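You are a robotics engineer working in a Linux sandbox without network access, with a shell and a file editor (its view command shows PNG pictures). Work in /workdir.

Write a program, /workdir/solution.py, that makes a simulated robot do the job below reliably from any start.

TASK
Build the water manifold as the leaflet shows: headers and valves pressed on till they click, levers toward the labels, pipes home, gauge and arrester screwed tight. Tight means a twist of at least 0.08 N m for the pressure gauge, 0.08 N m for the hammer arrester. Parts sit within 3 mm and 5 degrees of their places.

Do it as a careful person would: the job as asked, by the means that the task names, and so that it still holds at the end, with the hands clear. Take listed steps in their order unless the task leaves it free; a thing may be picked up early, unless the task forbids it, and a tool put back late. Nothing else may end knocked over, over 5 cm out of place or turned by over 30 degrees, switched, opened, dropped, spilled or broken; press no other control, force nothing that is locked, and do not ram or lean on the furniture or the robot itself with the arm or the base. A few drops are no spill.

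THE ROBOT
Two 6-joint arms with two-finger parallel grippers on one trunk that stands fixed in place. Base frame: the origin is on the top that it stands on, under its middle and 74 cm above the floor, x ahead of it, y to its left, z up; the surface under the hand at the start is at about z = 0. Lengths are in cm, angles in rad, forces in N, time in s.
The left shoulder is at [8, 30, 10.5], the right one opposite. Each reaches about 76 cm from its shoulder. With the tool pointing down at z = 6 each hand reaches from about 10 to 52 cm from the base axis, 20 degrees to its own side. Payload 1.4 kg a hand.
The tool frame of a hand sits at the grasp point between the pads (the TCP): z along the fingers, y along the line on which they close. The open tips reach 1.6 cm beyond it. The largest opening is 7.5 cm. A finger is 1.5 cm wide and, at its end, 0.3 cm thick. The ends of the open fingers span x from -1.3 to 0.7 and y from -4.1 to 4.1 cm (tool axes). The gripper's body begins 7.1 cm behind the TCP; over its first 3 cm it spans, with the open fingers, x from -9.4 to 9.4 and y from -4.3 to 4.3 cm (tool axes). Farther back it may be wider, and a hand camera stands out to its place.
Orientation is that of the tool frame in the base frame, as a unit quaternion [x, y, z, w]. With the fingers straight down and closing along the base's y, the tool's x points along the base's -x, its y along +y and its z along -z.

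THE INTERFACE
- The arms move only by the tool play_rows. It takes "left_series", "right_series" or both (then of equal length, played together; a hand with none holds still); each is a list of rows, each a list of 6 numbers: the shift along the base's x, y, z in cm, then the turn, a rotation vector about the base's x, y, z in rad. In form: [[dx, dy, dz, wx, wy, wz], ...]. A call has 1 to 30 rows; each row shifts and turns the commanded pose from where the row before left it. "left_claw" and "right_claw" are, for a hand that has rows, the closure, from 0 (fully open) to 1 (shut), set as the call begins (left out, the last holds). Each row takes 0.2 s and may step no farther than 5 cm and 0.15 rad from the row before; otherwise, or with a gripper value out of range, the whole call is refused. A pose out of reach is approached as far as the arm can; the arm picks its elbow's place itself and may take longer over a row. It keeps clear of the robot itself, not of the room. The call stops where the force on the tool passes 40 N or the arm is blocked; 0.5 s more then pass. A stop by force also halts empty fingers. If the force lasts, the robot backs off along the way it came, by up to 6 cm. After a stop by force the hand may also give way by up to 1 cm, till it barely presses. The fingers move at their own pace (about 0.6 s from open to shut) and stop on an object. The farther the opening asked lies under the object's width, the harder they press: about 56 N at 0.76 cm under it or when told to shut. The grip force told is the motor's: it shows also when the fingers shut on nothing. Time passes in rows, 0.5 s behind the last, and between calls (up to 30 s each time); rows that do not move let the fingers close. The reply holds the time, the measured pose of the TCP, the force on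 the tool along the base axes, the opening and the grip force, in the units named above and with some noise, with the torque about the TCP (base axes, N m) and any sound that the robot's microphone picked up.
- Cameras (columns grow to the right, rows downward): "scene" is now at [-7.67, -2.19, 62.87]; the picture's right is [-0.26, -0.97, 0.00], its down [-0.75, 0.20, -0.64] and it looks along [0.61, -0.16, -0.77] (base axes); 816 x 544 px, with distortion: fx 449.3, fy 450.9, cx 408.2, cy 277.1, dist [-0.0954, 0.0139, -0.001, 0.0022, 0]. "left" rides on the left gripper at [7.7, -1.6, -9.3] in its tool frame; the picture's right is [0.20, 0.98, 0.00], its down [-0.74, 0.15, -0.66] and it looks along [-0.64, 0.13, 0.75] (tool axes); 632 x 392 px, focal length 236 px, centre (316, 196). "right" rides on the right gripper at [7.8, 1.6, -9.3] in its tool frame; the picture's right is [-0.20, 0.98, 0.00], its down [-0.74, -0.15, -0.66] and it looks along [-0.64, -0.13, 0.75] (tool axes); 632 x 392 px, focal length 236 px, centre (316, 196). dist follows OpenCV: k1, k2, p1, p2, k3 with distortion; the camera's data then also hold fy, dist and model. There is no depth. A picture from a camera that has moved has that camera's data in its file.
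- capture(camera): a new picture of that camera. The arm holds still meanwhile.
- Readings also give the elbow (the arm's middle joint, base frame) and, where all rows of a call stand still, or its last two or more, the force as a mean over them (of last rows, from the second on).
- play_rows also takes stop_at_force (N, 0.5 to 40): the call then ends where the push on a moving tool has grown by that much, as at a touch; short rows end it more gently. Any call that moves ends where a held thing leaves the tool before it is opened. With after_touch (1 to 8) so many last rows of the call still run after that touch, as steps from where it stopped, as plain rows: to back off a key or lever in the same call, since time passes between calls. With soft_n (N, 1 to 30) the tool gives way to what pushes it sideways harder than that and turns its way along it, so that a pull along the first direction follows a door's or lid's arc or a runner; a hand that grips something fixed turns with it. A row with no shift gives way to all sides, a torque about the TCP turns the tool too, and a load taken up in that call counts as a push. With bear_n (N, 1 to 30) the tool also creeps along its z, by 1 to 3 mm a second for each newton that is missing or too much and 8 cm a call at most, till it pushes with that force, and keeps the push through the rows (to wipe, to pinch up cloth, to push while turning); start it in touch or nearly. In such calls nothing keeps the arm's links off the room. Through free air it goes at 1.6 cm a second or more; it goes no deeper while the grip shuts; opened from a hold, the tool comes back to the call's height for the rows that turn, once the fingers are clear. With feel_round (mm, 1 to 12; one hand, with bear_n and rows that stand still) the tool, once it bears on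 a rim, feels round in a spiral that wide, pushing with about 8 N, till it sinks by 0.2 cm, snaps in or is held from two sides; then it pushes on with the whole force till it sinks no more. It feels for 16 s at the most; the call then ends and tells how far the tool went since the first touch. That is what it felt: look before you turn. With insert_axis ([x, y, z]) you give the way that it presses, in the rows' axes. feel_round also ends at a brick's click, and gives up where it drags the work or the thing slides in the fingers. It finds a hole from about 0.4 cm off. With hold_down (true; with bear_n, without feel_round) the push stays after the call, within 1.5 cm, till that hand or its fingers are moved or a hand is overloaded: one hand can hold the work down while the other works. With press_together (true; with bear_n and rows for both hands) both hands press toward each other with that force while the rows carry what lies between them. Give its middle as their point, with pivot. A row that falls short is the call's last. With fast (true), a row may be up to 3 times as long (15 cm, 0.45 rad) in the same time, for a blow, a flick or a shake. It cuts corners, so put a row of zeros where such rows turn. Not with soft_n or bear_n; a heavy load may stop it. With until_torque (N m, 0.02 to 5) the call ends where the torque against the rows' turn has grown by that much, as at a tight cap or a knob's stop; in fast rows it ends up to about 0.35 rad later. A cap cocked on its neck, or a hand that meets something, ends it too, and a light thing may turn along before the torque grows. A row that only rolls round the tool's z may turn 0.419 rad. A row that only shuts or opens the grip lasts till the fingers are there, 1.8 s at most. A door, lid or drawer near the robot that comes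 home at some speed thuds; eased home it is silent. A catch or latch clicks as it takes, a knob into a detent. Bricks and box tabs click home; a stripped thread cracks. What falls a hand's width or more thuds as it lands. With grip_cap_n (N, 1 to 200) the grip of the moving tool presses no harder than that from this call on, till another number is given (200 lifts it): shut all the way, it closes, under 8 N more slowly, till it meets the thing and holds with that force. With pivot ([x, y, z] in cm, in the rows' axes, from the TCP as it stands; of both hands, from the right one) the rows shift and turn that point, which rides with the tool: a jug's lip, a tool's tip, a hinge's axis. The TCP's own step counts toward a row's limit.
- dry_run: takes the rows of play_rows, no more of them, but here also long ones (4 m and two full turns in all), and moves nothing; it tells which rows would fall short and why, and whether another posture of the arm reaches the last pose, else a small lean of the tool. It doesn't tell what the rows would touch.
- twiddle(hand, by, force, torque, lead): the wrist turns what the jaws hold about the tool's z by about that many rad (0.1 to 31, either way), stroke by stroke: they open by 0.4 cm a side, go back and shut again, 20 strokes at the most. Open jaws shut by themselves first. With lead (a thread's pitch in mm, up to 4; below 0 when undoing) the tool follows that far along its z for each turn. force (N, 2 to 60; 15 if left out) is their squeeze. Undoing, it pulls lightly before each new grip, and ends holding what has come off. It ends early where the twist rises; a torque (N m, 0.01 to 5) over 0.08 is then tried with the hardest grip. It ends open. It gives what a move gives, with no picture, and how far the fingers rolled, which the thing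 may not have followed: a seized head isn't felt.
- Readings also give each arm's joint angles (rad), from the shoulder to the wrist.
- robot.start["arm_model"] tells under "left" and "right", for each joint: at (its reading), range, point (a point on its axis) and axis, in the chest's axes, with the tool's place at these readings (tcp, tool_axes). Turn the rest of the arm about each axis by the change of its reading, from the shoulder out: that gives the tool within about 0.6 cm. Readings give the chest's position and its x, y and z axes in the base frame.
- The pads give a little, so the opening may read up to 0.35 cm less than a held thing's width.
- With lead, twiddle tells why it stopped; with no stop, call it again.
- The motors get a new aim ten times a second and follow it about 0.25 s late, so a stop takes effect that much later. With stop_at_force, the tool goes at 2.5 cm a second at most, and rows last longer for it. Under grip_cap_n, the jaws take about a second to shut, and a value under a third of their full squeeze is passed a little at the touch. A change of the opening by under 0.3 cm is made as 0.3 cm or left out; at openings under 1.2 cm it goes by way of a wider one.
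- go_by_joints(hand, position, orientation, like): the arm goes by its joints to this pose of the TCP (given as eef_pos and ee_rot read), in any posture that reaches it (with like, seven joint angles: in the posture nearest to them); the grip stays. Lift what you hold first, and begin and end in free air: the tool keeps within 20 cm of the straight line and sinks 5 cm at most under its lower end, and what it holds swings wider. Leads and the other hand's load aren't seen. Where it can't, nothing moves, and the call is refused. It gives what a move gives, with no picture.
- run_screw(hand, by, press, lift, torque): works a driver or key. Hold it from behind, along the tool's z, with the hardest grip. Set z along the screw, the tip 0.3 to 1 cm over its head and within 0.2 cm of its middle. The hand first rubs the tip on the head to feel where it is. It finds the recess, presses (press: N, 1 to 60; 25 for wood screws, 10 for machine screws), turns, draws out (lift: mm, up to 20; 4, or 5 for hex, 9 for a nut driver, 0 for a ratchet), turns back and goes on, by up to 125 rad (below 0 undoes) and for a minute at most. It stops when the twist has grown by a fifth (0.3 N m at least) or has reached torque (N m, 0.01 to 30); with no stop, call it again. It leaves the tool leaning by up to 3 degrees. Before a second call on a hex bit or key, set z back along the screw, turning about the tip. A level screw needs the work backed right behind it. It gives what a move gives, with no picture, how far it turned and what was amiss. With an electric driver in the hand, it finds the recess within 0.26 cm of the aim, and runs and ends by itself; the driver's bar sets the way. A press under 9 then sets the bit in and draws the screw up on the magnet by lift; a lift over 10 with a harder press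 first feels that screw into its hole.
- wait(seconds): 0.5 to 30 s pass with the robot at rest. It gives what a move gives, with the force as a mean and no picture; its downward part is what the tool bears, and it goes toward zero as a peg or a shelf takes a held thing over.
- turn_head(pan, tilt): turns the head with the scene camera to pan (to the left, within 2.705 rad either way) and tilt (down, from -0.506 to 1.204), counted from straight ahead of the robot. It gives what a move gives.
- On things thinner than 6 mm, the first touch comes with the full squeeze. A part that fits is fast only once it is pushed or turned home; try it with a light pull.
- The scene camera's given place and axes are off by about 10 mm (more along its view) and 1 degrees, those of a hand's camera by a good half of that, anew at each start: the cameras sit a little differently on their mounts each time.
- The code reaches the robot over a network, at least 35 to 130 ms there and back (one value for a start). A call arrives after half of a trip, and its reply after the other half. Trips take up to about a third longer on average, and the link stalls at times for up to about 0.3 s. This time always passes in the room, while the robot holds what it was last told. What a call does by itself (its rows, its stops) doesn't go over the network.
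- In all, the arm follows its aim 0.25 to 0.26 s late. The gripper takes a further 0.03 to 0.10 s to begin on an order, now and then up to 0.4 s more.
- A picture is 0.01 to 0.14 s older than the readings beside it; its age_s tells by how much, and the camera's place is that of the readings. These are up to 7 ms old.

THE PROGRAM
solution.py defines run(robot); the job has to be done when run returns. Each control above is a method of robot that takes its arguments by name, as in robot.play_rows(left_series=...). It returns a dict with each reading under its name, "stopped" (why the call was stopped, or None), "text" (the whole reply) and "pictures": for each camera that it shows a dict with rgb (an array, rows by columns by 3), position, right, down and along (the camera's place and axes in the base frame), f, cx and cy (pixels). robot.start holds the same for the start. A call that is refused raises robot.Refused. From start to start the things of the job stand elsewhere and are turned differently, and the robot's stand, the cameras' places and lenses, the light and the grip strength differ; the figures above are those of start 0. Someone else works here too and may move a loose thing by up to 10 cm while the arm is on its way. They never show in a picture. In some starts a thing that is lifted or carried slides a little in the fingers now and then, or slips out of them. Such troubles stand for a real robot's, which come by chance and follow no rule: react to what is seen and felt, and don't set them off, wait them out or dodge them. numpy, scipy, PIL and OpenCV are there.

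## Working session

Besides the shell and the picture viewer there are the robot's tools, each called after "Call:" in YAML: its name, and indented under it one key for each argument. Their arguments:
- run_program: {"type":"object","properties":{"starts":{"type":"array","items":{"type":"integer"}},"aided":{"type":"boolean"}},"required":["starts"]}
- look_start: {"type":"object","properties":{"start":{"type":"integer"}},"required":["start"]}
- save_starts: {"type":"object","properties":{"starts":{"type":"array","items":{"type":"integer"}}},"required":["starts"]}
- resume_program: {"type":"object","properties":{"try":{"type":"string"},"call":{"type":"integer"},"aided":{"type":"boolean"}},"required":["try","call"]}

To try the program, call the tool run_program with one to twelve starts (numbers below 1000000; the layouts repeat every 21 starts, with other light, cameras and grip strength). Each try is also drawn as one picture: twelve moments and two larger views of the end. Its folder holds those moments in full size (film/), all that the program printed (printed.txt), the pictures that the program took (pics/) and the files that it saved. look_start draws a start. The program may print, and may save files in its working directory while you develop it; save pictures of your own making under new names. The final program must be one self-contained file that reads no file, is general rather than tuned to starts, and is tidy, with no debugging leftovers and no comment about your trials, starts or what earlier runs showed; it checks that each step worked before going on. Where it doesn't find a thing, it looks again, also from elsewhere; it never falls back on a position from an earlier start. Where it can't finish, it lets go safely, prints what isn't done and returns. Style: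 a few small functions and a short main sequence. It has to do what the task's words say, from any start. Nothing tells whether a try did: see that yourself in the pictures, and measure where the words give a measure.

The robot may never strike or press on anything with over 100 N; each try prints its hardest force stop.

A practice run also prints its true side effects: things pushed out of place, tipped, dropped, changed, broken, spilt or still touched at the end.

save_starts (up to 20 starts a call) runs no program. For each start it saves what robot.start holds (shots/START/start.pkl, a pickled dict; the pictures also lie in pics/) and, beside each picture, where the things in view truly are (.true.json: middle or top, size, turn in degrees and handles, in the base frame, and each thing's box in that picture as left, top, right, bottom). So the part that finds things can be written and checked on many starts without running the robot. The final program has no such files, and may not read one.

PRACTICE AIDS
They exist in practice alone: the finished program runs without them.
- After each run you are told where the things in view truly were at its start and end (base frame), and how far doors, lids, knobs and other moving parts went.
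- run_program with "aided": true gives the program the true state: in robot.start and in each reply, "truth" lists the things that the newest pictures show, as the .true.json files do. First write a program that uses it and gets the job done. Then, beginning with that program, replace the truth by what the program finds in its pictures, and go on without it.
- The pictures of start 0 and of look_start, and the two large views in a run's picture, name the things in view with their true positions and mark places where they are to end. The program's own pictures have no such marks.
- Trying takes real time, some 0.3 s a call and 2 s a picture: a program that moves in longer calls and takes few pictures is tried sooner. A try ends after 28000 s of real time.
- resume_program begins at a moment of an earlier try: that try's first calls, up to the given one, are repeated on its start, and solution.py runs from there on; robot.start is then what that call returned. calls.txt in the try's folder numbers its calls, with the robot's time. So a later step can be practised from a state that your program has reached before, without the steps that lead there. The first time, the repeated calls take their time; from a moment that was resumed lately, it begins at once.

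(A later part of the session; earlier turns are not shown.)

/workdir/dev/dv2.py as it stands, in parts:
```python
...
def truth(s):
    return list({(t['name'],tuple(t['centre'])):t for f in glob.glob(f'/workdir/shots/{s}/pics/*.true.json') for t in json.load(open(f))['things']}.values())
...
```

```bash
cd /workdir; cat src/40_view.py src/45_find.py
```

```text
# ---------------------------------------------------------------- pictures
# A scene is a list of (body, pose).

class View:
    """An undistorted picture; T is the pose of its camera."""

    def __init__(self, pic):
        self.focal = np.array([pic["f"], pic.get("fy", pic["f"])])
        self.centre = np.array([pic["cx"] - 0.5, pic["cy"] - 0.5])
        rgb = np.ascontiguousarray(pic["rgb"])
        if "dist" in pic:
            K = np.vstack([np.c_[np.diag(self.focal), self.centre], EZ])
            rgb = cv2.undistort(rgb, K, np.asarray(pic["dist"], float))
        self.rgb, self.size = np.float32(rgb), np.array(rgb.shape[1::-1])
        axes = np.column_stack([pic["right"], pic["down"], pic["along"]])
        self.T = pose(Rotation.from_matrix(axes).as_matrix(), pic["position"])

    def project(self, pts, T=HERE):
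        c = apply(inv(self.T) @ T, pts)
        return c[..., :2] / np.maximum(c[..., 2:], 0.5) * self.focal + self.centre

    def rays(self, uv):
        return np.c_[(uv - self.centre) / self.focal, np.ones(len(uv))] @ self.T[:3, :3].T

    def on_level(self, uv, z):
        d = self.rays(uv)
        return self.T[:3, 3] + d * ((z - self.T[2, 3]) / np.minimum(d[:, 2], -1e-3))[:, None]

    def grid(self, step):
        return np.mgrid[step // 2:self.size[0]:step, step // 2:self.size[1]:step].reshape(2, -1).T

    def inside(self, uv, border=4):
        return ((uv > border) & (uv < self.size - 1 - border)).all(-1)

    def sample(self, image, uv):
        uv = np.clip(uv + 0.5, 0, self.size - 1).astype(int)
        return image[uv[..., 1], uv[..., 0]]

    def cast(self, scene, uv):
        """What these pixels should show: depth, number of the solid (0 on: of the first body) and colour."""
        rays, count = self.rays(uv), 0
        far, solid, colour = np.full(len(uv), np.inf), np.full(len(uv), -1), np.full(len(uv), ANY)
        for body, T in scene:
            d, k = body.cast(apply(inv(T), self.T[:3, 3]), rays @ T[:3, :3])
            hit = d < far
            far[hit], solid[hit], colour[hit] = d[hit], count + k[hit], body.colour[k[hit]]
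            count += len(body.solids)
        return far, solid, colour

    def balance(self, scene):
        """Works out shades that don't depend on the light, taking the wood and the plate as the standard."""
        mix = np.float32([[1 / 6] * 3, [1, 0, -1], [-2.34, 4, -1.66]])
        shade = cv2.transform(np.log(cv2.GaussianBlur(self.rgb, (0, 0), 0.6) + 10), mix)
        uv = self.grid(20)
        colour = self.cast(scene, uv)[2]
        known = (colour == WOOD) | (colour == GREY)
        shade -= np.median((self.sample(shade, uv) - SHADES[colour])[known if known.sum() > 20 else ...], 0)
        self.shade = np.clip(shade, np.float32([-9, -0.5, -1.4]), np.float32([9, 1, 0.56]))
        self.glint = np.clip((self.rgb.min(2) - 170) / 50, 0, 1)
        hues = np.vstack([SHADES[:GREY, 1:], [(0.15, 0)]]).astype(np.float32)
        self.hue = np.argmin([(self.shade[..., 1] - a) ** 2 + (self.shade[..., 2] - b) ** 2 for a, b in hues], 0)
        return self

    def outline(self, body, T, others, spacing=3.0):
        """The visible points of a body's outline, with their normals and the colours on either side."""
        pts, edges = body.rim(apply(inv(T), self.T[:3, 3]), spacing / self.focal[0])
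        uv, depth = self.project(pts, T), apply(inv(self.T) @ T, pts)[:, 2]
        ok = self.inside(uv) & (depth > 2)
        pts, edges, uv, depth = pts[ok], edges[ok], uv[ok], depth[ok]
        along = self.project(pts + 0.01 * (body.verts[edges[:, 1]] - body.verts[edges[:, 0]]), T) - uv
        out = self.project(pts + 0.01 * (body.planes[edges[:, 2], :3] + body.planes[edges[:, 3], :3]), T) - uv
        n = along[:, ::-1] * (1, -1)
        n *= (np.sign((n * out).sum(1)) / (norm(n, axis=1) + 1e-12))[:, None]
        far, solid, colour = (a.reshape(2, -1) for a in self.cast([(body, T), *others], np.r_[uv - 1.2 * n, uv + 1.2 * n]))
        ok = (solid[0] == edges[:, 4]) & (far[1] > depth - 0.3) & (colour[0] != colour[1])
        return SimpleNamespace(pts=pts[ok], uv=uv[ok], n=n[ok], inner=colour[0][ok], outer=colour[1][ok])

    def edges_near(self, line, reach):
        """How far along its normal the real edge lies from each outline point, and how clear it is."""
        s, rows = np.arange(-reach - 3, reach + 3.01, 0.5), np.arange(len(line.uv))
        xy = np.float32(line.uv[:, None] + s[:, None] * line.n[:, None])
        aside = np.float32(line.n[:, None, ::-1] * (1, -1))

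        def profile(image):
            return sum(cv2.remap(image, xy + k * aside, None, cv2.INTER_LINEAR, borderMode=cv2.BORDER_REPLICATE)
                       for k in (-1, 0, 1)) / 3

        def fall(f, w):
            c, n = np.cumsum(f, 1) - f / 2, f.shape[1]
            return (2 * c[:, 6:n - 6] - c[:, 6 - w:n - 6 - w] - c[:, 6 + w:n - 6 + w]) / w

        shade, shiny = profile(self.shade), (line.inner <= COPPER) & ~np.isin(line.outer, (WHITE, CREAM))
        shade += (SHADES[line.inner][:, None] - shade) * (profile(self.glint) * shiny[:, None])[..., None]
        contrast = SHADES[line.inner] - SHADES[line.outer]
        clear = (fall(shade, 5) * (contrast / norm(contrast, axis=1)[:, None])[:, None]).sum(2)
        s = s[6:-6]
        k = np.argmax(clear * np.exp(-0.5 * (s / reach) ** 2), 1)
        rgb = profile(self.rgb)
        sharp = (fall(rgb, 3) * fall(rgb, 6)[rows, k][:, None]).sum(2)
        j = np.clip(np.argmax(np.where(abs(np.arange(len(s)) - k[:, None]) <= 2, sharp, -1e9), 1), 1, len(s) - 2)
        a, b, c = sharp[rows, j - 1], sharp[rows, j], sharp[rows, j + 1]
        return s[j] + 0.5 * np.clip(0.5 * (a - c) / np.minimum(a - 2 * b + c, -1e-6), -1, 1), clear[rows, k]


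def fit(view, body, T, others, spread, reaches=(7, 4, 3, 2, 2), pivot=None, start=None):
    """Moves a body from T until its outline lies on the picture's edges. spread tells how far it may be from
    T (shifts and turns about pivot, in the view's frame). Returns the pose, the share of the outline that
    matches, and the number of outline points."""
    pivot = apply(T, body.mid) if pivot is None else pivot
    spin = body.spin * np.r_[np.cross(T[:3, 2], pivot - T[:3, 3]), T[:3, 2]]
    firmness = np.linalg.inv(np.diag(np.square(spread)) + np.outer(spin, spin))
    guess, T = T, T if start is None else start
    for reach in reaches:
        line = view.outline(body, T, others)
        if len(line.uv) < 8:
            return SimpleNamespace(T=T, match=0.0, count=0, info=np.zeros((6, 6)))
        offset, clear = view.edges_near(line, reach)
        pts = apply(T, line.pts)
        c = apply(inv(view.T), pts)
        slope = np.c_[line.n, -(line.n * c[:, :2]).sum(1) / c[:, 2]] * view.focal[0] / c[:, 2:] @ view.T[:3, :3].T
        moved = T @ inv(guess)
        J = np.c_[slope, np.cross(pts - apply(moved, pivot), slope)]
        gone = np.r_[apply(moved, pivot) - pivot, rotvec(moved[:3, :3])]
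        prior, x = reach ** 2 * firmness, np.zeros(6)
        for width in (0.8, 0.6, 0.4, 0.3, 0.3):
            w = (clear > 0.1) / (1 + ((offset - J @ x) / (reach * width)) ** 2)
            info = J.T @ (w[:, None] * J)
            x = np.linalg.solve(info + prior, J.T @ (w * offset) - prior @ gone)
        T = shift(x[:3]) @ turn(x[3:], apply(moved, pivot)) @ T
    match = np.mean((abs(offset - J @ x) < 1.0) & (clear > 0.1))
    return SimpleNamespace(T=T, match=match, count=len(pts), info=info / reach ** 2)


def likeliest(view, body, T, others, moves, count=3):
    """The few of these moves of a body that bring its outline onto the picture's edges best."""
    line = view.outline(body, T, others, 5.0)
    if len(line.uv) < 8:
        return []
    uv = view.project(apply(T, line.pts) @ moves[:, :3, :3].transpose(0, 2, 1) + moves[:, None, :3, 3])
    shade, contrast = cv2.GaussianBlur(view.shade, (0, 0), 1.3), SHADES[line.inner] - SHADES[line.outer]
    inner, outer = (view.sample(shade, uv + side * line.n) for side in (-2.5, 2.5))
    score = np.clip(((inner - outer) * contrast / norm(contrast, axis=1)[:, None]).sum(2), -0.2, 0.4).mean(1)
    found = []
    for _ in range(count):
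        found.append(score.argmax())
        score[norm(uv - uv[found[-1]], axis=2).mean(1) < 7] = -9
    return [moves[k] @ T for k in found]


def track(view, body, T, others, spread, reach=20):
    """Like fit, for a body that may be as many as reach pixels from where it is expected in the picture."""
    first = fit(view, body, T, others, spread)
    if first.match > 0.75 and first.count > 250:
        return first
    eye, ray = view.T[:3, 3], unit(apply(T, body.mid) - view.T[:3, 3])
    steps = np.arange(-reach, reach + 1, 2) / view.focal[0]
    swings = np.array([turn(frame(eye, ray, view.T[:3, 0])[:3, :2] @ v, eye) for v in product(steps, steps)])
    fits = [fit(view, body, T, others, spread, start=start) for start in likeliest(view, body, T, others, swings)]
    return max([first, *fits], key=lambda f: f.match * min(f.count, 40))


# ---------------------------------------------------------------- finding parts

@dataclass(eq=False)
class Part:
    kind: Kind
    T: np.ndarray
    match: float = 1.0
    sure: bool = False  # seen clearly and from close by

    @property
    def place(self):
        return apply(self.T, self.kind.body.mid)


@lru_cache(None)
def core_points(kind):
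    """Points along the middle of each solid, with their hues."""
    pts, hues = [], []
    for colour, corners in (solid for solid in kind.body.solids if solid[0] != HOLE):
        lo, hi = corners.min(0), corners.max(0)
        half = np.maximum((hi - lo) / 2 - max(0.5, (hi - lo).min() / 2), 0)
        axes = [np.linspace(-h, h, 1 + min(int(1.5 * h), 4)) if h > 0.7 else [0] for h in half]
        pts += [(lo + hi) / 2 + p for p in product(*axes)]
        hues += [min(colour, GREY)] * (len(pts) - len(hues))
    return np.array(pts), np.array(hues)


@lru_cache(None)
def stencil(kind, rest):
    """For a way of resting: the pose about an anchor of the key colour, the anchor's height, and marks
    (point, hue, weight) that tell where a hue should show and, by weights below zero, where it shouldn't."""
    pts, hues = core_points(kind)
    T = shift(-apply(kind.rests[rest], pts[hues == kind.key].mean(0))) @ kind.rests[rest]
    verts = apply(T, kind.body.verts)
    weights = 1 / np.sqrt(np.bincount(hues)[hues])
    a = np.arange(0, 2 * np.pi, np.pi / 6)
    ways = np.c_[np.cos(a), np.sin(a), 0 * a]
    level = verts[np.argmax(verts @ ways.T, 0)] * (1, 1, 0) + 0.9 * ways
    main = np.bincount(hues).argmax()
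    marks = np.r_[apply(T, pts), level], np.r_[hues, [main] * 12], np.r_[weights / weights.sum(), [-0.06] * 12]
    return T, -verts[:, 2].min(), marks


def guesses(view, kind, seeds, ground, count):
    """Rough poses of a kind whose marks agree with the picture, anchored at the seed pixels; the best first."""
    maps = np.stack([cv2.GaussianBlur(np.float32(view.hue == hue), (0, 0), 1.2) for hue in range(GREY + 1)], -1)
    found = []
    for rest, R in enumerate(kind.rests):
        T, height, (marks, hues, weights) = stencil(kind, rest)
        spots = view.on_level(seeds, BOARD_TOP + height)
        spots = view.on_level(seeds, ground(spots) + height)
        spots = spots[np.unique((spots / 0.5).round(), axis=0, return_index=True)[1]]
        steps = 1 if kind.round and abs(R[2, 2]) > 0.9 else max(24, int(3 * norm(kind.body.hi - kind.body.lo)))
        turns = [turn(EZ * 2 * np.pi * k / steps) for k in range(steps)]
        score = np.zeros((steps, len(spots)))
        for k, Z in enumerate(turns):
            uv = np.clip(view.project(spots[:, None] + apply(Z, marks)) + 0.5, 0, view.size - 1).astype(int)
            score[k] = maps[uv[..., 1], uv[..., 0], hues] @ weights
        for _ in range(count if len(spots) else 0):
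            k, i = np.unravel_index(score.argmax(), score.shape)
            if score[k, i] < 0.25:
                break
            found.append((score[k, i], shift(spots[i]) @ turns[k] @ T))
            alike = abs((np.arange(steps) - k + steps // 2) % steps - steps // 2) <= steps // 6
            score[np.ix_(alike, norm(spots - spots[i], axis=1) < 2.2)] = 0
    return found


def colour_match(view, part, others):
    """The pixels within a part's outline; how well their hues agree with it, all colours counting alike; and how
    many more of them agree with it than with what lies behind."""
    uv = view.project(part.kind.body.verts, part.T)
    lo, hi = np.maximum(uv.min(0), 0), np.minimum(uv.max(0), view.size - 1)
    step = max(1.0, np.sqrt(np.prod(np.maximum(hi - lo, 0)) / 2500))
    uv = np.mgrid[lo[0]:hi[0]:step, lo[1]:hi[1]:step].reshape(2, -1).T
    far, _, colour = view.cast([(part.kind.body, part.T)], uv)
    uv, far, colour = (a[colour < HOLE] for a in (uv, far, colour))
    behind, _, backdrop = view.cast(others, uv)
    uv, colour, backdrop = (a[far < behind + 0.3] for a in (uv, colour, np.where(backdrop == ANY, WOOD, backdrop)))
    if len(uv) < 10:
        return SimpleNamespace(uv=uv, agreement=0.0, unseen=True, gain=0.0)
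    hue, want = view.sample(view.hue, uv), np.minimum(colour, GREY)
    lit = np.clip(view.sample(view.shade, uv)[:, 0] / (SHADES[colour, 0] * 0.5 + 1e-6), 0, 1)
    right = np.select([hue == want, (want <= COPPER) & (view.sample(view.glint, uv) > 0.5),
                       (want + hue == COPPER + RED) & (hue * want > 0), (want == GREY) & (hue == WOOD)],
                      [np.where(colour >= WHITE, lit, 1), 1, 0.6, 0.4])
    weights = 1 / np.sqrt(np.bincount(colour)[colour])
    unseen = any(np.sum((want == mark) & (hue == mark)) < 4 for mark in (RED, BLUE) if mark in part.kind.body.colour)
    return SimpleNamespace(uv=uv, agreement=right @ weights / weights.sum() * (0.8 if unseen else 1), unseen=unseen,
                           gain=(right - (hue == np.minimum(backdrop, GREY))).sum() * step ** 2)


def overlap(a, b):
    """Whether two parts would take up the same room."""
    return any((p.kind.body.gap(apply(inv(p.T) @ q.T, core_points(q.kind)[0]), 1.0) < 0.05).any()
               for p, q in ((a, b), (b, a)))


def alike(a, b):
    corners = box(*np.c_[a.kind.body.lo, a.kind.body.hi]) * (EZ if a.kind.round else 1)
    return a.kind is b.kind and norm(apply(a.T, corners) - apply(b.T, corners), axis=1).max() < 1.0


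def suspects(view, kinds, others, ground, region, count=8):
    """Rough guesses at parts of these kinds within region (a test for points), the likeliest first."""
    uv, rough = view.grid(2), []
    uv = uv[region(view.on_level(uv, 3.0))]
    for key in sorted({kind.key for kind in kinds}):
        seeds = uv[view.sample(cv2.erode(np.uint8(view.hue == key), np.ones((2, 2))), uv) > 0]
        seeds = seeds[np.unique((view.on_level(seeds, 3.0) / 0.4).round(), axis=0, return_index=True)[1]]
        seeds = seeds[np.isin(view.cast(others, seeds)[2], (WOOD, ANY) + (GREY,) * (key != GREY))]
        rough += [Part(kind, T, score) for kind in kinds if kind.key == key and len(seeds)
                  for score, T in guesses(view, kind, seeds, ground, count)]
    return sorted(rough, key=lambda part: -part.match)


def lookalikes(part):
    """What a part is easily taken for: itself rolled over, a valve end for end or of the other colour."""
    if part.kind.family == "header":
        poses = [part.T @ turn(k * 90 * DEG * EY, 1.6 * EZ) for k in (1, 2, 3)]
        return [Part(part.kind, T) for T in poses if T[2, 2] > -0.5]
    if part.kind.family == "valve":
        flipped = part.T @ turn(np.pi * EX, part.kind.body.mid)
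        return [Part(kind, T) for kind in (BLUE_VALVE, RED_VALVE) for T in (part.T, flipped)] + [
            Part(part.kind, part.T @ turn(roll * DEG * EZ)) for roll in (-40, 40)]
    return []


def weigh(view, rough, others, known=()):
    """Fits guessed parts to a picture's edges, and weighs the evidence for each."""
    found = list(known)
    for guess in rough:
        body, scale = guess.kind.body, view.focal[0] / norm(guess.place - view.T[:3, 3])
        size = norm(body.hi - body.lo)
        near = [(other, T) for other, T in others if hides(view, other, T, guess.place, size / 2 + 2)]
        if any(alike(guess, f.part) for f in found) or colour_match(view, guess, near).agreement < 0.3:
            continue
        reaches = [r for r in (18, 11) if r < scale * size / 15] + [7, 4, 3, 2, 2]
        seen = fit(view, body, guess.T, near, (1.5, 1.5, 0.4, 1.5 / size, 1.5 / size, 0.4), reaches)
        if seen.count > max(10, 0.4 * len(view.outline(body, seen.T, []).uv)):
            colours = colour_match(view, Part(guess.kind, seen.T), near)
            match = seen.match * colours.agreement
            part = Part(guess.kind, seen.T, match, match > 0.45 and scale > 8 and not colours.unseen)
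            found.append(SimpleNamespace(part=part, uv=colours.uv, evidence=colours.gain * np.sqrt(match) * (1 + 0.05 * guess.sure)))
    return found


def winners(view, found):
    """Of parts that would explain the same pixels or take the same room, the one with the most evidence."""
    kept = []
    for f in sorted(found, key=lambda f: -f.evidence):
        taken = np.isfinite(view.cast([(p.kind.body, p.T) for p in kept], f.uv)[0])
        if f.part.match > 0.3 and taken.mean() < 0.4 and not any(overlap(f.part, other) for other in kept):
            kept.append(f.part)
    return kept


def recognise(view, rough, others):
    """Which of these guessed parts, or of their lookalikes, a picture shows."""
    found = weigh(view, rough, others)
    return winners(view, weigh(view, [p for part in winners(view, found) for p in lookalikes(part)], others, found))


def hides(view, body, T, point, radius):
    """Whether a body may show in a picture within radius of a point."""
    eye, middle = view.T[:3, 3], apply(T, body.mid)
    spans = [np.arcsin(min(1.0, r / norm(p - eye))) for p, r in ((point, radius), (middle, norm(body.hi - body.mid)))]
    return max(spans) > 1.5 or angle(point - eye, middle - eye) < sum(spans)
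```

```bash
cd /workdir; cat src/50_arm.py; cat dev/w5.py; cat dev/lg.sh; cat dev/sb.sh; cat dev/dv2.py
```

```text
# ---------------------------------------------------------------- the arms

OPEN = 7.5
BAND = np.array([0.0075, 0.0186, 0.018, 0.0185, 0.017, 0.0125])  # how far friction lets each joint trail its aim
STIFFNESS = np.array([8000, 8000, 8000, 1000, 1000, 1000])  # N cm a rad
PARKED = {"left": np.array([-0.55, 0.0, 1.75, 1.35, np.pi / 2, 0]), "right": np.array([-1.65, 0.35, 1.4, 1.35, np.pi / 2, 0])}


class Setback(Exception):
    """A step didn't work out."""


class Arm:
    """One arm. Postures q are joint angles as they are read; poses are true ones, as far as they are known."""

    def __init__(self, robot, hand):
        self.robot, self.hand = robot, hand
        self.base, self.bias = HERE, np.zeros(6)
        self.tare = 1.0  # what the arm's own weight adds, in N at the tool; sag is the rest of it, in each joint
        self.hold(None)
        self.clicked, self.shunned = False, []  # shunned are postures in which something went wrong
        self.note(robot.start)
        self.told_mount = self.mount = inv(self.told) @ View(robot.start["pictures"][hand]).T
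        self.relax()

    def listen(self, reply):
        heard = [line for line in reply["text"].splitlines() if line.startswith("heard")]
        self.clicked |= any("snap" in line or "click" in line for line in heard)
        return reply

    def note(self, reply):
        self.reply, self.width = self.listen(reply), reply[self.hand + "_width"]
        self.told = pose(Rotation.from_quat(reply[self.hand + "_ee_rot"]).as_matrix(), reply[self.hand + "_eef_pos"])

    @property
    def q(self):
        return inverse(self.hand, self.told)

    @property
    def pose(self):
        return self.pose_at(self.q)

    def pose_at(self, q):
        return self.base @ forward(self.hand, q + self.bias)

    def posture_for(self, T):
        return inverse(self.hand, inv(self.base) @ T) - self.bias

    def shape(self, q, first_link=0):
        """The arm in a posture as a scene: the hand, what it holds, and the links from first_link on."""
        T, joints = links(self.hand, q + self.bias)
        T, joints = self.base @ T, apply(self.base, [joints[0] - 7 * EZ, *joints])
        load = [(self.held.kind.body, T @ self.held.T)] if self.held else []
        bones = [(body, frame(a, b - a, np.cross(b - a, (1, 2, 0.1)))) for body, a, b in zip(LINKS, joints, joints[1:])]
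        return [(hand_body(round(self.width, 1)), T), *load, *bones[first_link:]]

    def capture(self):
        """A picture from the hand's camera, placed in the tool's frame."""
        view = View(self.listen(self.robot.capture(camera=self.hand))["pictures"][self.hand])
        self.told, view.T = view.T @ inv(self.told_mount), self.mount
        return view

    def lead(self, q, point=(0, 0, 0)):
        """How far its aim must lead each of the soft joints to hold up one newton at a point of the tool's frame."""
        heights = forward(self.hand, q + 1e-4 * np.eye(7, 6))[:, 2] @ np.r_[point, 1]
        return (heights[:6] - heights[6]) / 1e-4 / STIFFNESS

    def band(self, q):
        """How far friction lets the joints trail their aims in a posture; it grows with the load on them."""
        load = 0.17 * self.held.kind.weight * abs(self.lead(q)) if self.held else np.zeros(6)
        return BAND + (0, max(0.0193 * np.sin(q[1]), -0.006) + load[1], load[2], 0, 0, 0)

    def aim_for(self, q, push=0.0):
        """The command that keeps the arm in a posture, bearing its load and pushing down with a force."""
        load = self.held.kind.weight * self.lead(q, self.held.place) if self.held else 0
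        aim = q + load + (self.tare - push) * self.lead(q) + self.sag
        return forward(self.hand, np.clip(aim, Q_LOW + 0.01, Q_HIGH - 0.01))

    def relax(self):
        """Aims the arm afresh at where it is, so that it presses on nothing."""
        self.aim = self.aim_for(self.q)
        try:
            self.note(self.robot.go_by_joints(hand=self.hand, position=self.aim[:3, 3].tolist(),
                                              orientation=Rotation.from_matrix(self.aim[:3, :3]).as_quat().tolist()))
        except self.robot.Refused:
            self.aim = self.told

    def rows(self, rows, **options):
        """Plays rows; returns why they were stopped, if they were."""
        self.note(self.robot.play_rows(**{self.hand + "_series": np.asarray(rows, float).tolist()}, **options))
        return self.reply["stopped"]

    def play(self, postures, push=0.0):
        """Aims at these postures one after the other."""
        aims = [self.aim_for(q, push) for q in postures]
        while aims:
            rows = []
            while aims and len(rows) < 30:
                step = step_between(self.aim, aims[0])
                count = 1 + int(max(norm(step[:3]) / 4.8, norm(step[3:]) / 0.145))
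                rows.append(step / count)
                self.aim = aims.pop(0) if count == 1 else pose(rot(rows[-1][3:]) @ self.aim[:3, :3], self.aim[:3, 3] + rows[-1][:3])
            stopped = self.rows(rows)
            if stopped or "out of reach" in self.reply["text"]:
                self.relax()
            if stopped:
                raise Setback(stopped)

    def follow(self, route, pace=1.0, push=0.0):
        """Goes smoothly through the postures of a route, leading each joint by its friction."""
        route = np.array([self.q, *np.clip(route, Q_LOW + 0.02, Q_HIGH - 0.02)])
        lengths = np.r_[0, np.cumsum(abs(np.diff(route, axis=0) * (1.2, 1.2, 1, 0.8, 0.8, 0.7)).max(1) + 1e-6)]
        count = 3 + int(lengths[-1] / (0.075 * pace))
        at = lengths[-1] * (1 - np.cos(np.pi * np.arange(count + 1) / count)) / 2
        path = np.column_stack([np.interp(at, lengths, joint) for joint in route.T])
        way = np.diff(path, axis=0) / np.diff(at)[:, None] * min(lengths[-1], 0.2)
        self.play([q + 0.95 * self.band(q) * np.tanh(v / 0.006) for q, v in zip(path[1:], way)], push)

    def slide(self, T):
        """Goes to a pose along a straight line, as far as that is within reach."""
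        here = self.pose
        step = step_between(here, T)
        self.follow([self.posture_for(pose(rot(k * step[3:]) @ here[:3, :3], here[:3, 3] + k * step[:3]))
                     for k in (0.2, 0.4, 0.6, 0.8, 1)], 0.6)

    def settle(self, T, free=True, shake=1.5, swings=7, push=0.0):
        """Gets to a near pose exactly: a dying tremble frees the joints from their friction. In free air, what it
        still misses by is put down to the arm's weight."""
        goal = self.posture_for(T)
        if leeway(goal) < -0.05:
            raise Setback("out of reach")
        band = self.band(goal)
        tremble = np.outer(np.linspace(shake, 0.85, swings) * (-1) ** np.arange(swings), 1.15 * band * (1, 1, -1, 1, 1, 1))
        self.play([*(goal + np.repeat(tremble, 2, 0)), goal], push)
        miss, lead = goal - self.q, self.lead(goal)
        if free and abs(miss).max() < 0.05 and "out of reach" not in self.reply["text"]:
            extra = 0.5 * (miss / band ** 2) @ lead / ((lead / band ** 2) @ lead)
            self.tare = np.clip(self.tare + extra, -1, 3.5)
            self.sag = np.clip(self.sag + 0.7 * miss - extra * lead, -0.04, 0.04)

    def lower(self, T, push=0.0):
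        """Goes down to a pose at which it may touch something; returns by how much it misses."""
        self.slide(backed(T, 0.2))
        for _ in range(3):
            self.settle(T, False, 1.15, 4, push)
            if norm((self.pose - T)[:3, 3]) < 0.2:
                break
        return norm((self.pose - T)[:3, 3])

    def jiggle(self, poses):
        """Goes slowly through near poses, trembling a different way at each, so that a part finds its hole."""
        aims, signs = [], hadamard(8)[:, 1:7]
        for k, q in enumerate(self.posture_for(np.array(poses))):
            aims += 2 * [q + 1.25 * self.band(q) * signs[k // 2 % 8] * (-1) ** k]
        self.play([*aims, q])

    def arrive(self, T):
        """Settles at a pose in free air, again if it misses; most exactly along the line on which the fingers close."""
        for within in (0.22, 0.25, 0.3, 0.35, 0.45):
            self.settle(T, True, 1.2, 4)
            if norm((inv(T) @ self.pose)[:3, 3] * (0.7, 1, 0.6)) < within:
                return
        raise Setback("the %s hand doesn't get to its place" % self.hand)

    def hold(self, part, grip=None):
        """Notes what the fingers hold: a Part with its pose in the tool's frame. anchor is that pose before any slip."""
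        self.held, self.anchor, self.grip, self.sag = part, part and part.T, grip, np.zeros(6)

    def set_width(self, width, **options):
        self.rows([np.zeros(6)], **{self.hand + "_claw": float(np.clip(1 - width / OPEN, 0, 1))}, **options)


def backed(T, distance):
    """Tool poses drawn back upward, square to the line on which the fingers close."""
    up, back = EZ - T[..., 2:3, 1] * T[..., :3, 1], np.array(T)
    back[..., :3, 3] += distance * up / norm(up, axis=-1, keepdims=True)
    return back


def calibrate(arm, sightings):
    """Fits the joints' offsets, the arm's stand and its camera's mount to pictures of the plate."""
    def errors(x):
        base, mount = shift(x[6:9]) @ turn(x[9:12], (30, -10, 0)), arm.finger_mount @ shift(x[12:15]) @ turn(x[15:])
        off = [s.weight @ step_between(s.plate, base @ forward(arm.hand, s.q + x[:6]) @ mount @ s.seen) for s in sightings]
        return np.concatenate([x / spread, *off]), base, mount

    spread = np.r_[[0.04] * 6, 1, 1, 0.3, 0.004, 0.004, 0.015, [0.08] * 3, [0.006] * 3]
    x = least_squares(lambda x: errors(x)[0], np.zeros(18), x_scale=spread, loss="soft_l1", f_scale=2).x
    arm.bias, (_, arm.base, arm.mount) = x[:6], errors(x)


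"""why a part can't be gripped: w5.py RUN s p x y"""
from dv2 import *
run,s,p=map(int,sys.argv[1:4]); xy=np.array(sys.argv[4:6],float)
L=load_view(f'/workdir/runs/{run:03d}_start{s}/view{p:03d}.pkl'); b=L.b
for A in b.arms: A.shunned=[]
part=min(b.loose,key=lambda q:norm(q.place[:2]-xy)); kind=part.kind
print(kind.name,part.place,'axis',part.T[:3,2],'x',part.T[:3,0],'in plate',apply(inv(b.plate),part.place))
relief=Relief(b.things(part)[1:]+TRUNK); rows=[]
for A in b.arms:
  for T in same_poses(part):
    for k,some in enumerate(grips(kind)):
        handy,snug=handy_grips(kind,k,tuple(T[2,:3].round(2)))
        if not len(handy): continue
        tools=T@np.array([some[i].T for i in handy]); at=A.posture_for(tools); ab=A.posture_for(backed(tools,LIFT))
        hand=hand_points(some[0].width); margin=np.clip(-0.08*hand[:,2],0,0.7)
        room=(relief.room(placed(tools,hand)-margin[:,None]*np.float32(EZ))-margin).min(1)
        er=elbow_room(A,at,hand); ea=elbow_room(A,ab,hand); sp=np.minimum(leeway(at),leeway(ab)+.03)
        for j,i in enumerate(handy): rows.append((A.hand,some[i].middle,some[i].width,round(angle(tools[j,:3,2],-EZ)/DEG),sp[j],room[j],er[j],ea[j]))
def show(t,sel):
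    print(t,len(sel))
    for r in sel[:5]: print('   ',r[0],np.round(r[1],1),r[2],'tilt',r[3],'spare %.2f room %.2f elbow %.1f above %.1f'%r[4:])
show('free',sorted([r for r in rows if r[4]>.07 and r[5]>.1],key=lambda r:-min(r[6:])))
show('elbow ok',sorted([r for r in rows if r[4]>.07 and min(r[6:])>2.5],key=lambda r:-r[5]))
show('room ok',sorted([r for r in rows if r[5]>.1 and min(r[6:])>2.5],key=lambda r:-r[4]))
save('a',draw(L.v,[(part.kind.body,part.T,L.hid)],whole=True,zoom=1.0))
#!/bin/bash
# lg.sh RUN START [from-time] [to-time] [grep -v pattern]
awk -v a=${3:-0} -v b=${4:-99999} '$1+0>=a && $1+0<=b || $1+0==0' /workdir/runs/$(printf %03d $1)_start$2/log.txt | grep -v -E "${5:-calib|travel|width| CK |track}" | sed -E 's/^ +//; s/ c[0-9]+ p/ p/; s/ +/ /g; s/\[ /[/g; s/ cpu [0-9.]+//' | cut -c1-${W:-190}
#!/bin/bash
# sb.sh RUN [starts]: setbacks and finished parts, compactly
r=$(printf %03d $1); shift
for d in ${@:-$(ls -d /workdir/runs/${r}_start* | sed 's/.*start//' | sort -n)}; do echo -n "== $d: "
grep -E "SETBACK|DONE|DROPPED|Error|TIMEOUT" /workdir/runs/${r}_start$d/log.txt | python3 -c "
import sys,re
o=[];last=None
for l in sys.stdin:
    w=l.split()
    if 'DONE' in l: k='+'+w[4][0]+w[5][0]; s=k
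    else: k=re.sub(r'\bthe |lever |plastic |hammer |pressure |water ','',' '.join(w[4:] if 'SETBACK' in l else w[3:]))[:48]; s='[%.0f %s]'%(float(w[0]),k) if w[0][0].isdigit() else l.strip()
    if k==last and k[0]!='+': o[-1]+='*'
    else: o.append(s)
    last=k
print(' '.join(o))"; done
import os
os.environ['OPENBLAS_NUM_THREADS']='1'
import sys,glob,json,pickle,time
from PIL import Image
for _f in sorted(glob.glob('/workdir/src/*.py')): exec(compile(open(_f).read(),_f,'exec'))
np.set_printoptions(precision=3, suppress=True, linewidth=170)
def rundir(n,s='*'): return sorted(glob.glob(f'/workdir/runs/{n:03d}_start{s}'))[0]
def save(n,a): Image.fromarray(np.uint8(a)).save(f'/workdir/v/{n}.png')
def truth(s):
    return list({(t['name'],tuple(t['centre'])):t for f in glob.glob(f'/workdir/shots/{s}/pics/*.true.json') for t in json.load(open(f))['things']}.values())
def draw(v, items, zoom=600, pad=15, flip=True, whole=False):
    Ss = [v.outline(b, T, o, 1.5) for b, T, o in items]; uv = np.vstack([S.uv for S in Ss]+[np.zeros((0,2))])
    if whole or not len(uv): lo,hi=np.zeros(2,int),v.size
    else: lo = np.maximum(uv.min(0) - pad, 0).astype(int); hi = np.minimum(uv.max(0) + pad, v.size).astype(int)
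    if zoom > 20: zoom = zoom / (hi - lo).max()
    im = cv2.resize(np.uint8(v.rgb[lo[1]:hi[1], lo[0]:hi[0]]), None, fx=zoom, fy=zoom, interpolation=cv2.INTER_CUBIC)
    for p in (uv - lo + .5) * zoom - .5: cv2.circle(im, (int(round(p[0])), int(round(p[1]))), 0 if zoom<1.9 else 1, (0, 255, 0), -1)
    return np.ascontiguousarray(im[::-1, ::-1]) if flip and v.size[0]<700 else im
def tile(ims, name, cols=3):
    h = max(i.shape[0] for i in ims); w = max(i.shape[1] for i in ims)
    W = np.zeros((h * ((len(ims) + cols - 1) // cols), w * cols, 3), np.uint8)
    for k, i in enumerate(ims): W[k // cols * h:k // cols * h + i.shape[0], k % cols * w:k % cols * w + i.shape[1]] = i
    save(name, W)
def ortho(v,x0,x1,y0,y1,z,s=20):
    X,Y=np.meshgrid(np.arange(x1,x0,-1/s),np.arange(y1,y0,-1/s),indexing='ij')
    uv=v.project(np.stack([X,Y,X*0+z],-1)).astype(np.float32)
    return np.uint8(np.clip(cv2.remap(v.rgb,uv[...,0],uv[...,1],cv2.INTER_CUBIC),0,255))
P0=shift((36.3,-10,PLATE_TOP))
def kind_of(name): return [k for k in KINDS if k.name==name][0]
def load_view(f):
    d=pickle.load(open(f,'rb')); v=View.__new__(View); v.rgb=np.float32(d['rgb']); v.focal=d['focal']; v.centre=d['centre']; v.T=d['T']; v.size=np.array(v.rgb.shape[1::-1])
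    b=Bench.__new__(Bench); b.plate=d['plate']; b.mounted=[Part(kind_of(n),T) for n,T in d['mounted']]; b.loose=[Part(kind_of(n),T) for n,T in d['loose']]; b.arms=[]
    b.built=PLATE.body
    b.built=joined([p for p in b.mounted if not p.kind.round])
    for h,a in zip(SIDE,d['arms']):
        A=Arm.__new__(Arm); A.hand=h; A.told=forward(h,a['q']); A.width=a['width']; A.base=a['base']; A.bias=a['bias']; A.mount=a['mount']; A.held=a['held'] and Part(kind_of(a['held'][0]),a['held'][1]); b.arms.append(A)
    if d['tag']=='scene': hid=[p for A in b.arms for p in A.shape(A.q)]; A=None
    else: A=b.arms[d['tag']=='right']; hid=[(finger_body(round(A.width,2)),A.pose)]+A.shape(A.q,4)[1:]
    v.balance(b.things()+hid)
    return SimpleNamespace(v=v,b=b,hid=hid,arm=A,d=d,W=b.plate@inv(P0))
def est_truth(p,W):
    """centre, yaw, tilt of a found part in the truth's terms"""
    T=inv(W)@p.T; return apply(T,p.kind.body.mid), np.degrees(np.arccos(T[2,2]))
PAL=np.uint8([(230,200,0),(220,110,50),(255,0,0),(0,60,255),(110,85,60),(150,150,150),(255,255,255),(0,0,0),(250,240,200),(60,90,60)])
```

```bash
cd /workdir/dev; python3 w5.py 24 30 184 17.5 -26.5; ./lg.sh 24 30 0 99999 "calib|travel|width| CK |track|settle|lineup|press|load|held|twist|idle" | grep -n -i "PLAN blue" | head -12
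```

```text
blue lever valve [ 17.498 -26.56    1.336] axis [-0.07  -0.997 -0.011] x [-0.96   0.07  -0.273] in plate [-18.515 -14.942  -0.464]
free 6
    right [0.  0.  3.4] 6.8 tilt 20 spare 0.26 room 0.24 elbow -1.0 above -0.1
    right [0.  0.  3.4] 6.8 tilt 20 spare 0.27 room 0.30 elbow -1.2 above -0.2
    right [0.  0.  3.4] 6.8 tilt 11 spare 0.33 room 1.10 elbow -2.7 above -1.1
    right [0.  0.  3.4] 6.8 tilt 11 spare 0.34 room 0.90 elbow -2.8 above -1.3
    right [0.  0.  3.4] 6.8 tilt 2 spare 0.40 room 0.90 elbow -3.8 above -2.7
elbow ok 532
    left [0.  0.  0.7] 2.32 tilt 44 spare 1.08 room -0.10 elbow 2.9 above 3.9
    left [0.  0.  0.7] 2.32 tilt 35 spare 0.82 room -0.10 elbow 4.3 above 5.7
    left [0.  0.  0.7] 2.32 tilt 35 spare 0.83 room -0.10 elbow 4.4 above 5.9
    left [0.  0.  0.7] 2.32 tilt 35 spare 0.83 room -0.10 elbow 4.5 above 6.1
    left [0.  0.  0.7] 2.32 tilt 27 spare 0.48 room -0.10 elbow 4.4 above 5.4
room ok 6
    left [0.  0.  3.4] 6.8 tilt 11 spare -0.26 room 0.88 elbow 3.4 above 4.8
    left [0.  0.  3.4] 6.8 tilt 11 spare -0.26 room 0.70 elbow 3.5 above 5.0
    left [0.  0.  3.4] 6.8 tilt 2 spare -0.26 room 0.90 elbow 3.9 above 3.8
    left [0.  0.  3.4] 6.8 tilt 2 spare -0.26 room 0.90 elbow 3.9 above 3.9
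    left [0.  0.  3.4] 6.8 tilt 11 spare -0.26 room 0.90 elbow 3.2 above 3.1
90:1701.9 p124 PLAN blue lever valve [35.53 -36.07 2.27] right steps 2 h[-0.5 0.1 4.9] w5.1/5.4 tilt 34->54 to [22. 3. 1.] up1 cost 1.2
93:1716.1 p125 PLAN blue lever valve [35.66 -36. 1.95] right steps 2 h[-0.5 -0.1 3.9] w4.2/5.4 tilt 36->54 to [23. 3. 1.] up1 cost 2.7
95:1748.6 p127 PLAN blue lever valve [35.66 -35.92 6.73] right steps 2 h[-0.5 -0.1 3.9] w5.4/5.4 tilt 37->54 to [23. 3. 1.] up1 cost 0.0
96:1786.2 p128 PLAN blue lever valve [22.36 3.37 4.3 ] left steps 1 h[0. 0. 5.4] w4.3/4.3 tilt 18->18 to [33. -3. 5.] up1 cost 0.6
98:1826.4 p130 PLAN blue lever valve [21.81 2.62 7.99] left steps 1 h[0. 0. 5.4] w4.3/4.3 tilt 19->18 to [33. -3. 5.] up1 cost 0.0
104:1891.8 p137 PLAN blue lever valve [17.22 -26.36 1.44] NONE
105:1891.8 p137 PLAN blue lever valve [22.81 -21.54 1.97] right steps 3 h[-0.5 -0.1 3.9] w4.8/4.6 tilt 3->3 to [22. -23. 2.] up0 cost 1.0
107:1929.4 p139 PLAN blue lever valve [23.04 -21.86 6.32] right steps 3 h[-0.5 -0.1 3.9] w5.4/4.8 tilt 2->2 to [22. -23. 2.] up0 cost 0.0
108:1955.5 p140 PLAN blue lever valve [22.31 -26.63 1.94] right steps 2 h[-0.5 -0.1 4.9] w4.7/5.3 tilt 36->54 to [23. -22. 1.] up1 cost 1.4
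110:1988.4 p142 PLAN blue lever valve [22.27 -26.64 6.35] right steps 2 h[-0.5 -0.1 4.9] w5.4/5.4 tilt 39->52 to [23. -22. 1.] up1 cost 0.0
118:2021.1 p143 PLAN blue lever valve [22.32 -21.63 4.3 ] right steps 1 h[0. 0. 5.4] w4.3/4.3 tilt 18->18 to [33. -8. 5.] up1 cost 0.6
121:2034.2 p144 PLAN blue lever valve [17.22 -26.36 1.44] NONE
```

View /workdir/v/a.png

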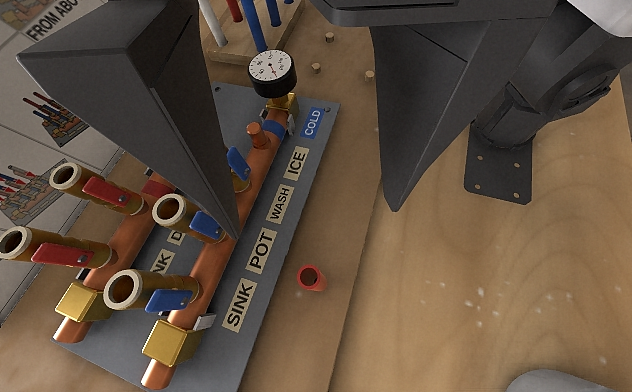

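```bash
cd /workdir/dev; cat > x1.py <<'E'
from dv2 import *
for s in (9,30):
    print(s,[(t['name'][:6],t['centre'],t.get('yaw'),t.get('tilt')) for t in truth(s) if 'valve' in t['name']])
# all layouts: parts off the board
for s in range(21):
    print(s,[(t['name'][:10],t['centre'][:2]) for t in truth(s) if any(k in t['name'] for k in('valve','gauge','arrester','header')) and t['centre'][0]<20.5])
E
python3 x1.py; ./sb.sh 24 17 10 0 34 19
```

```text
9 [('blue l', [17.5, -14.9, 1.7], -127.0, 91), ('blue l', [23.3, -20.0, 2.1], 131.0, 90), ('blue l', [17.8, -24.9, 1.3], 174.0, 90), ('blue l', [35.9, -34.2, 2.0], -53.0, 90), ('red le', [53.3, -51.3, 1.9], 40.0, 90), ('red le', [37.9, -52.8, 2.0], 89.0, 90)]
30 [('blue l', [17.5, -14.9, 1.7], -127.0, 91), ('blue l', [23.3, -20.0, 2.1], 131.0, 90), ('blue l', [17.8, -24.9, 1.3], 174.0, 90), ('blue l', [35.9, -34.2, 2.0], -53.0, 90), ('red le', [53.3, -51.3, 1.9], 40.0, 90), ('red le', [37.9, -52.8, 2.0], 89.0, 90)]
0 [('blue lever', [16.9, -18.8]), ('blue lever', [14.7, -55.0])]
1 [('blue lever', [14.5, -53.8]), ('blue lever', [14.4, -19.5])]
2 [('blue lever', [16.9, -21.3]), ('blue lever', [16.8, -53.6])]
3 []
4 [('blue lever', [20.2, -57.1]), ('blue lever', [18.5, -19.6])]
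5 [('blue lever', [20.3, -18.0])]
6 [('blue lever', [18.4, -24.9]), ('blue lever', [16.4, -16.9])]
7 [('blue lever', [17.8, -49.7])]
8 []
9 [('blue lever', [17.5, -14.9]), ('blue lever', [17.8, -24.9])]
10 [('blue lever', [15.0, -33.8]), ('blue lever', [18.0, -50.6])]
11 [('blue lever', [17.5, -19.2])]
12 [('blue lever', [20.1, -14.1])]
13 [('pressure g', [19.7, 1.8]), ('blue lever', [18.9, -56.4]), ('blue lever', [14.4, -32.9])]
14 [('blue lever', [16.6, -51.2]), ('blue lever', [16.7, -13.5])]
15 [('blue lever', [18.8, -21.6])]
16 [('blue lever', [16.1, -30.5]), ('blue lever', [17.1, -18.4]), ('blue lever', [19.8, -56.8])]
17 [('blue lever', [16.9, -21.4])]
18 []
19 [('blue lever', [19.8, -55.7]), ('blue lever', [17.3, -14.5])]
20 [('pressure g', [11.0, 2.7]), ('blue lever', [20.4, -21.0])]
== 17: +hw +cw +ha +ha +pg +pg +rl [1506 red valve isn't where it was]* +rl +bl [1896 stopped in row 5 (right hand): held thing left t] [1897 DROPPED [ 31.94 -52.92 9.54]] [1947 no clear way for right arm]*** +bl +bl +bl +rp +rp +bp +bp +bp +wp
== 10: +hw +cw +ha +ha +pg +pg +rl [1384 red valve isn't where it was] +rl [1642 fingers missed blue valve] [1689 stopped in row 23 (right hand): held thing left ] [1690 DROPPED [21.77 -4.33 8.96]] +bl +bl [2103 stopped in row 9 (right hand): held thing left t] [2104 DROPPED [22.53 -9.08 12.91]] [2206 blue valve isn't where it was] +bl [2408 blue valve can't be gripped]**** +bl +rp +rp +bp +bp +bp +wp
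== 0: +hw +cw +ha +ha +pg +pg +rl [1238 something is in fingers' way] [1272 fingers missed red valve] +rl +bl [1635 blue valve isn't where it was] +bl +bl +bl [2196 red pipe isn't home] +rp +rp +bp +bp +bp [2614 white pipe can't be made out in fingers] +wp
== 34: +hw +cw +ha +ha +pg +pg +rl +rl [1413 blue valve isn't where it was] [1435 right hand doesn't get to its place] [1444 blue valve isn't where it was]** +bl +bl [2084 something is in fingers' way] +bl +bl [2661 red pipe didn't go in] [2746 red pipe can't be made out in fingers] +rp +bp +bp +rp +bp +wp
== 19: +hw +cw +ha +ha +pg +pg [1194 red valve isn't where it was] +rl +rl +bl +bl [2248 stopped in row 3 (left hand): arm was blocked; c] +bl [2464 blue valve isn't where it was] +bl +rp +rp +bp +bp +bp +wp
```

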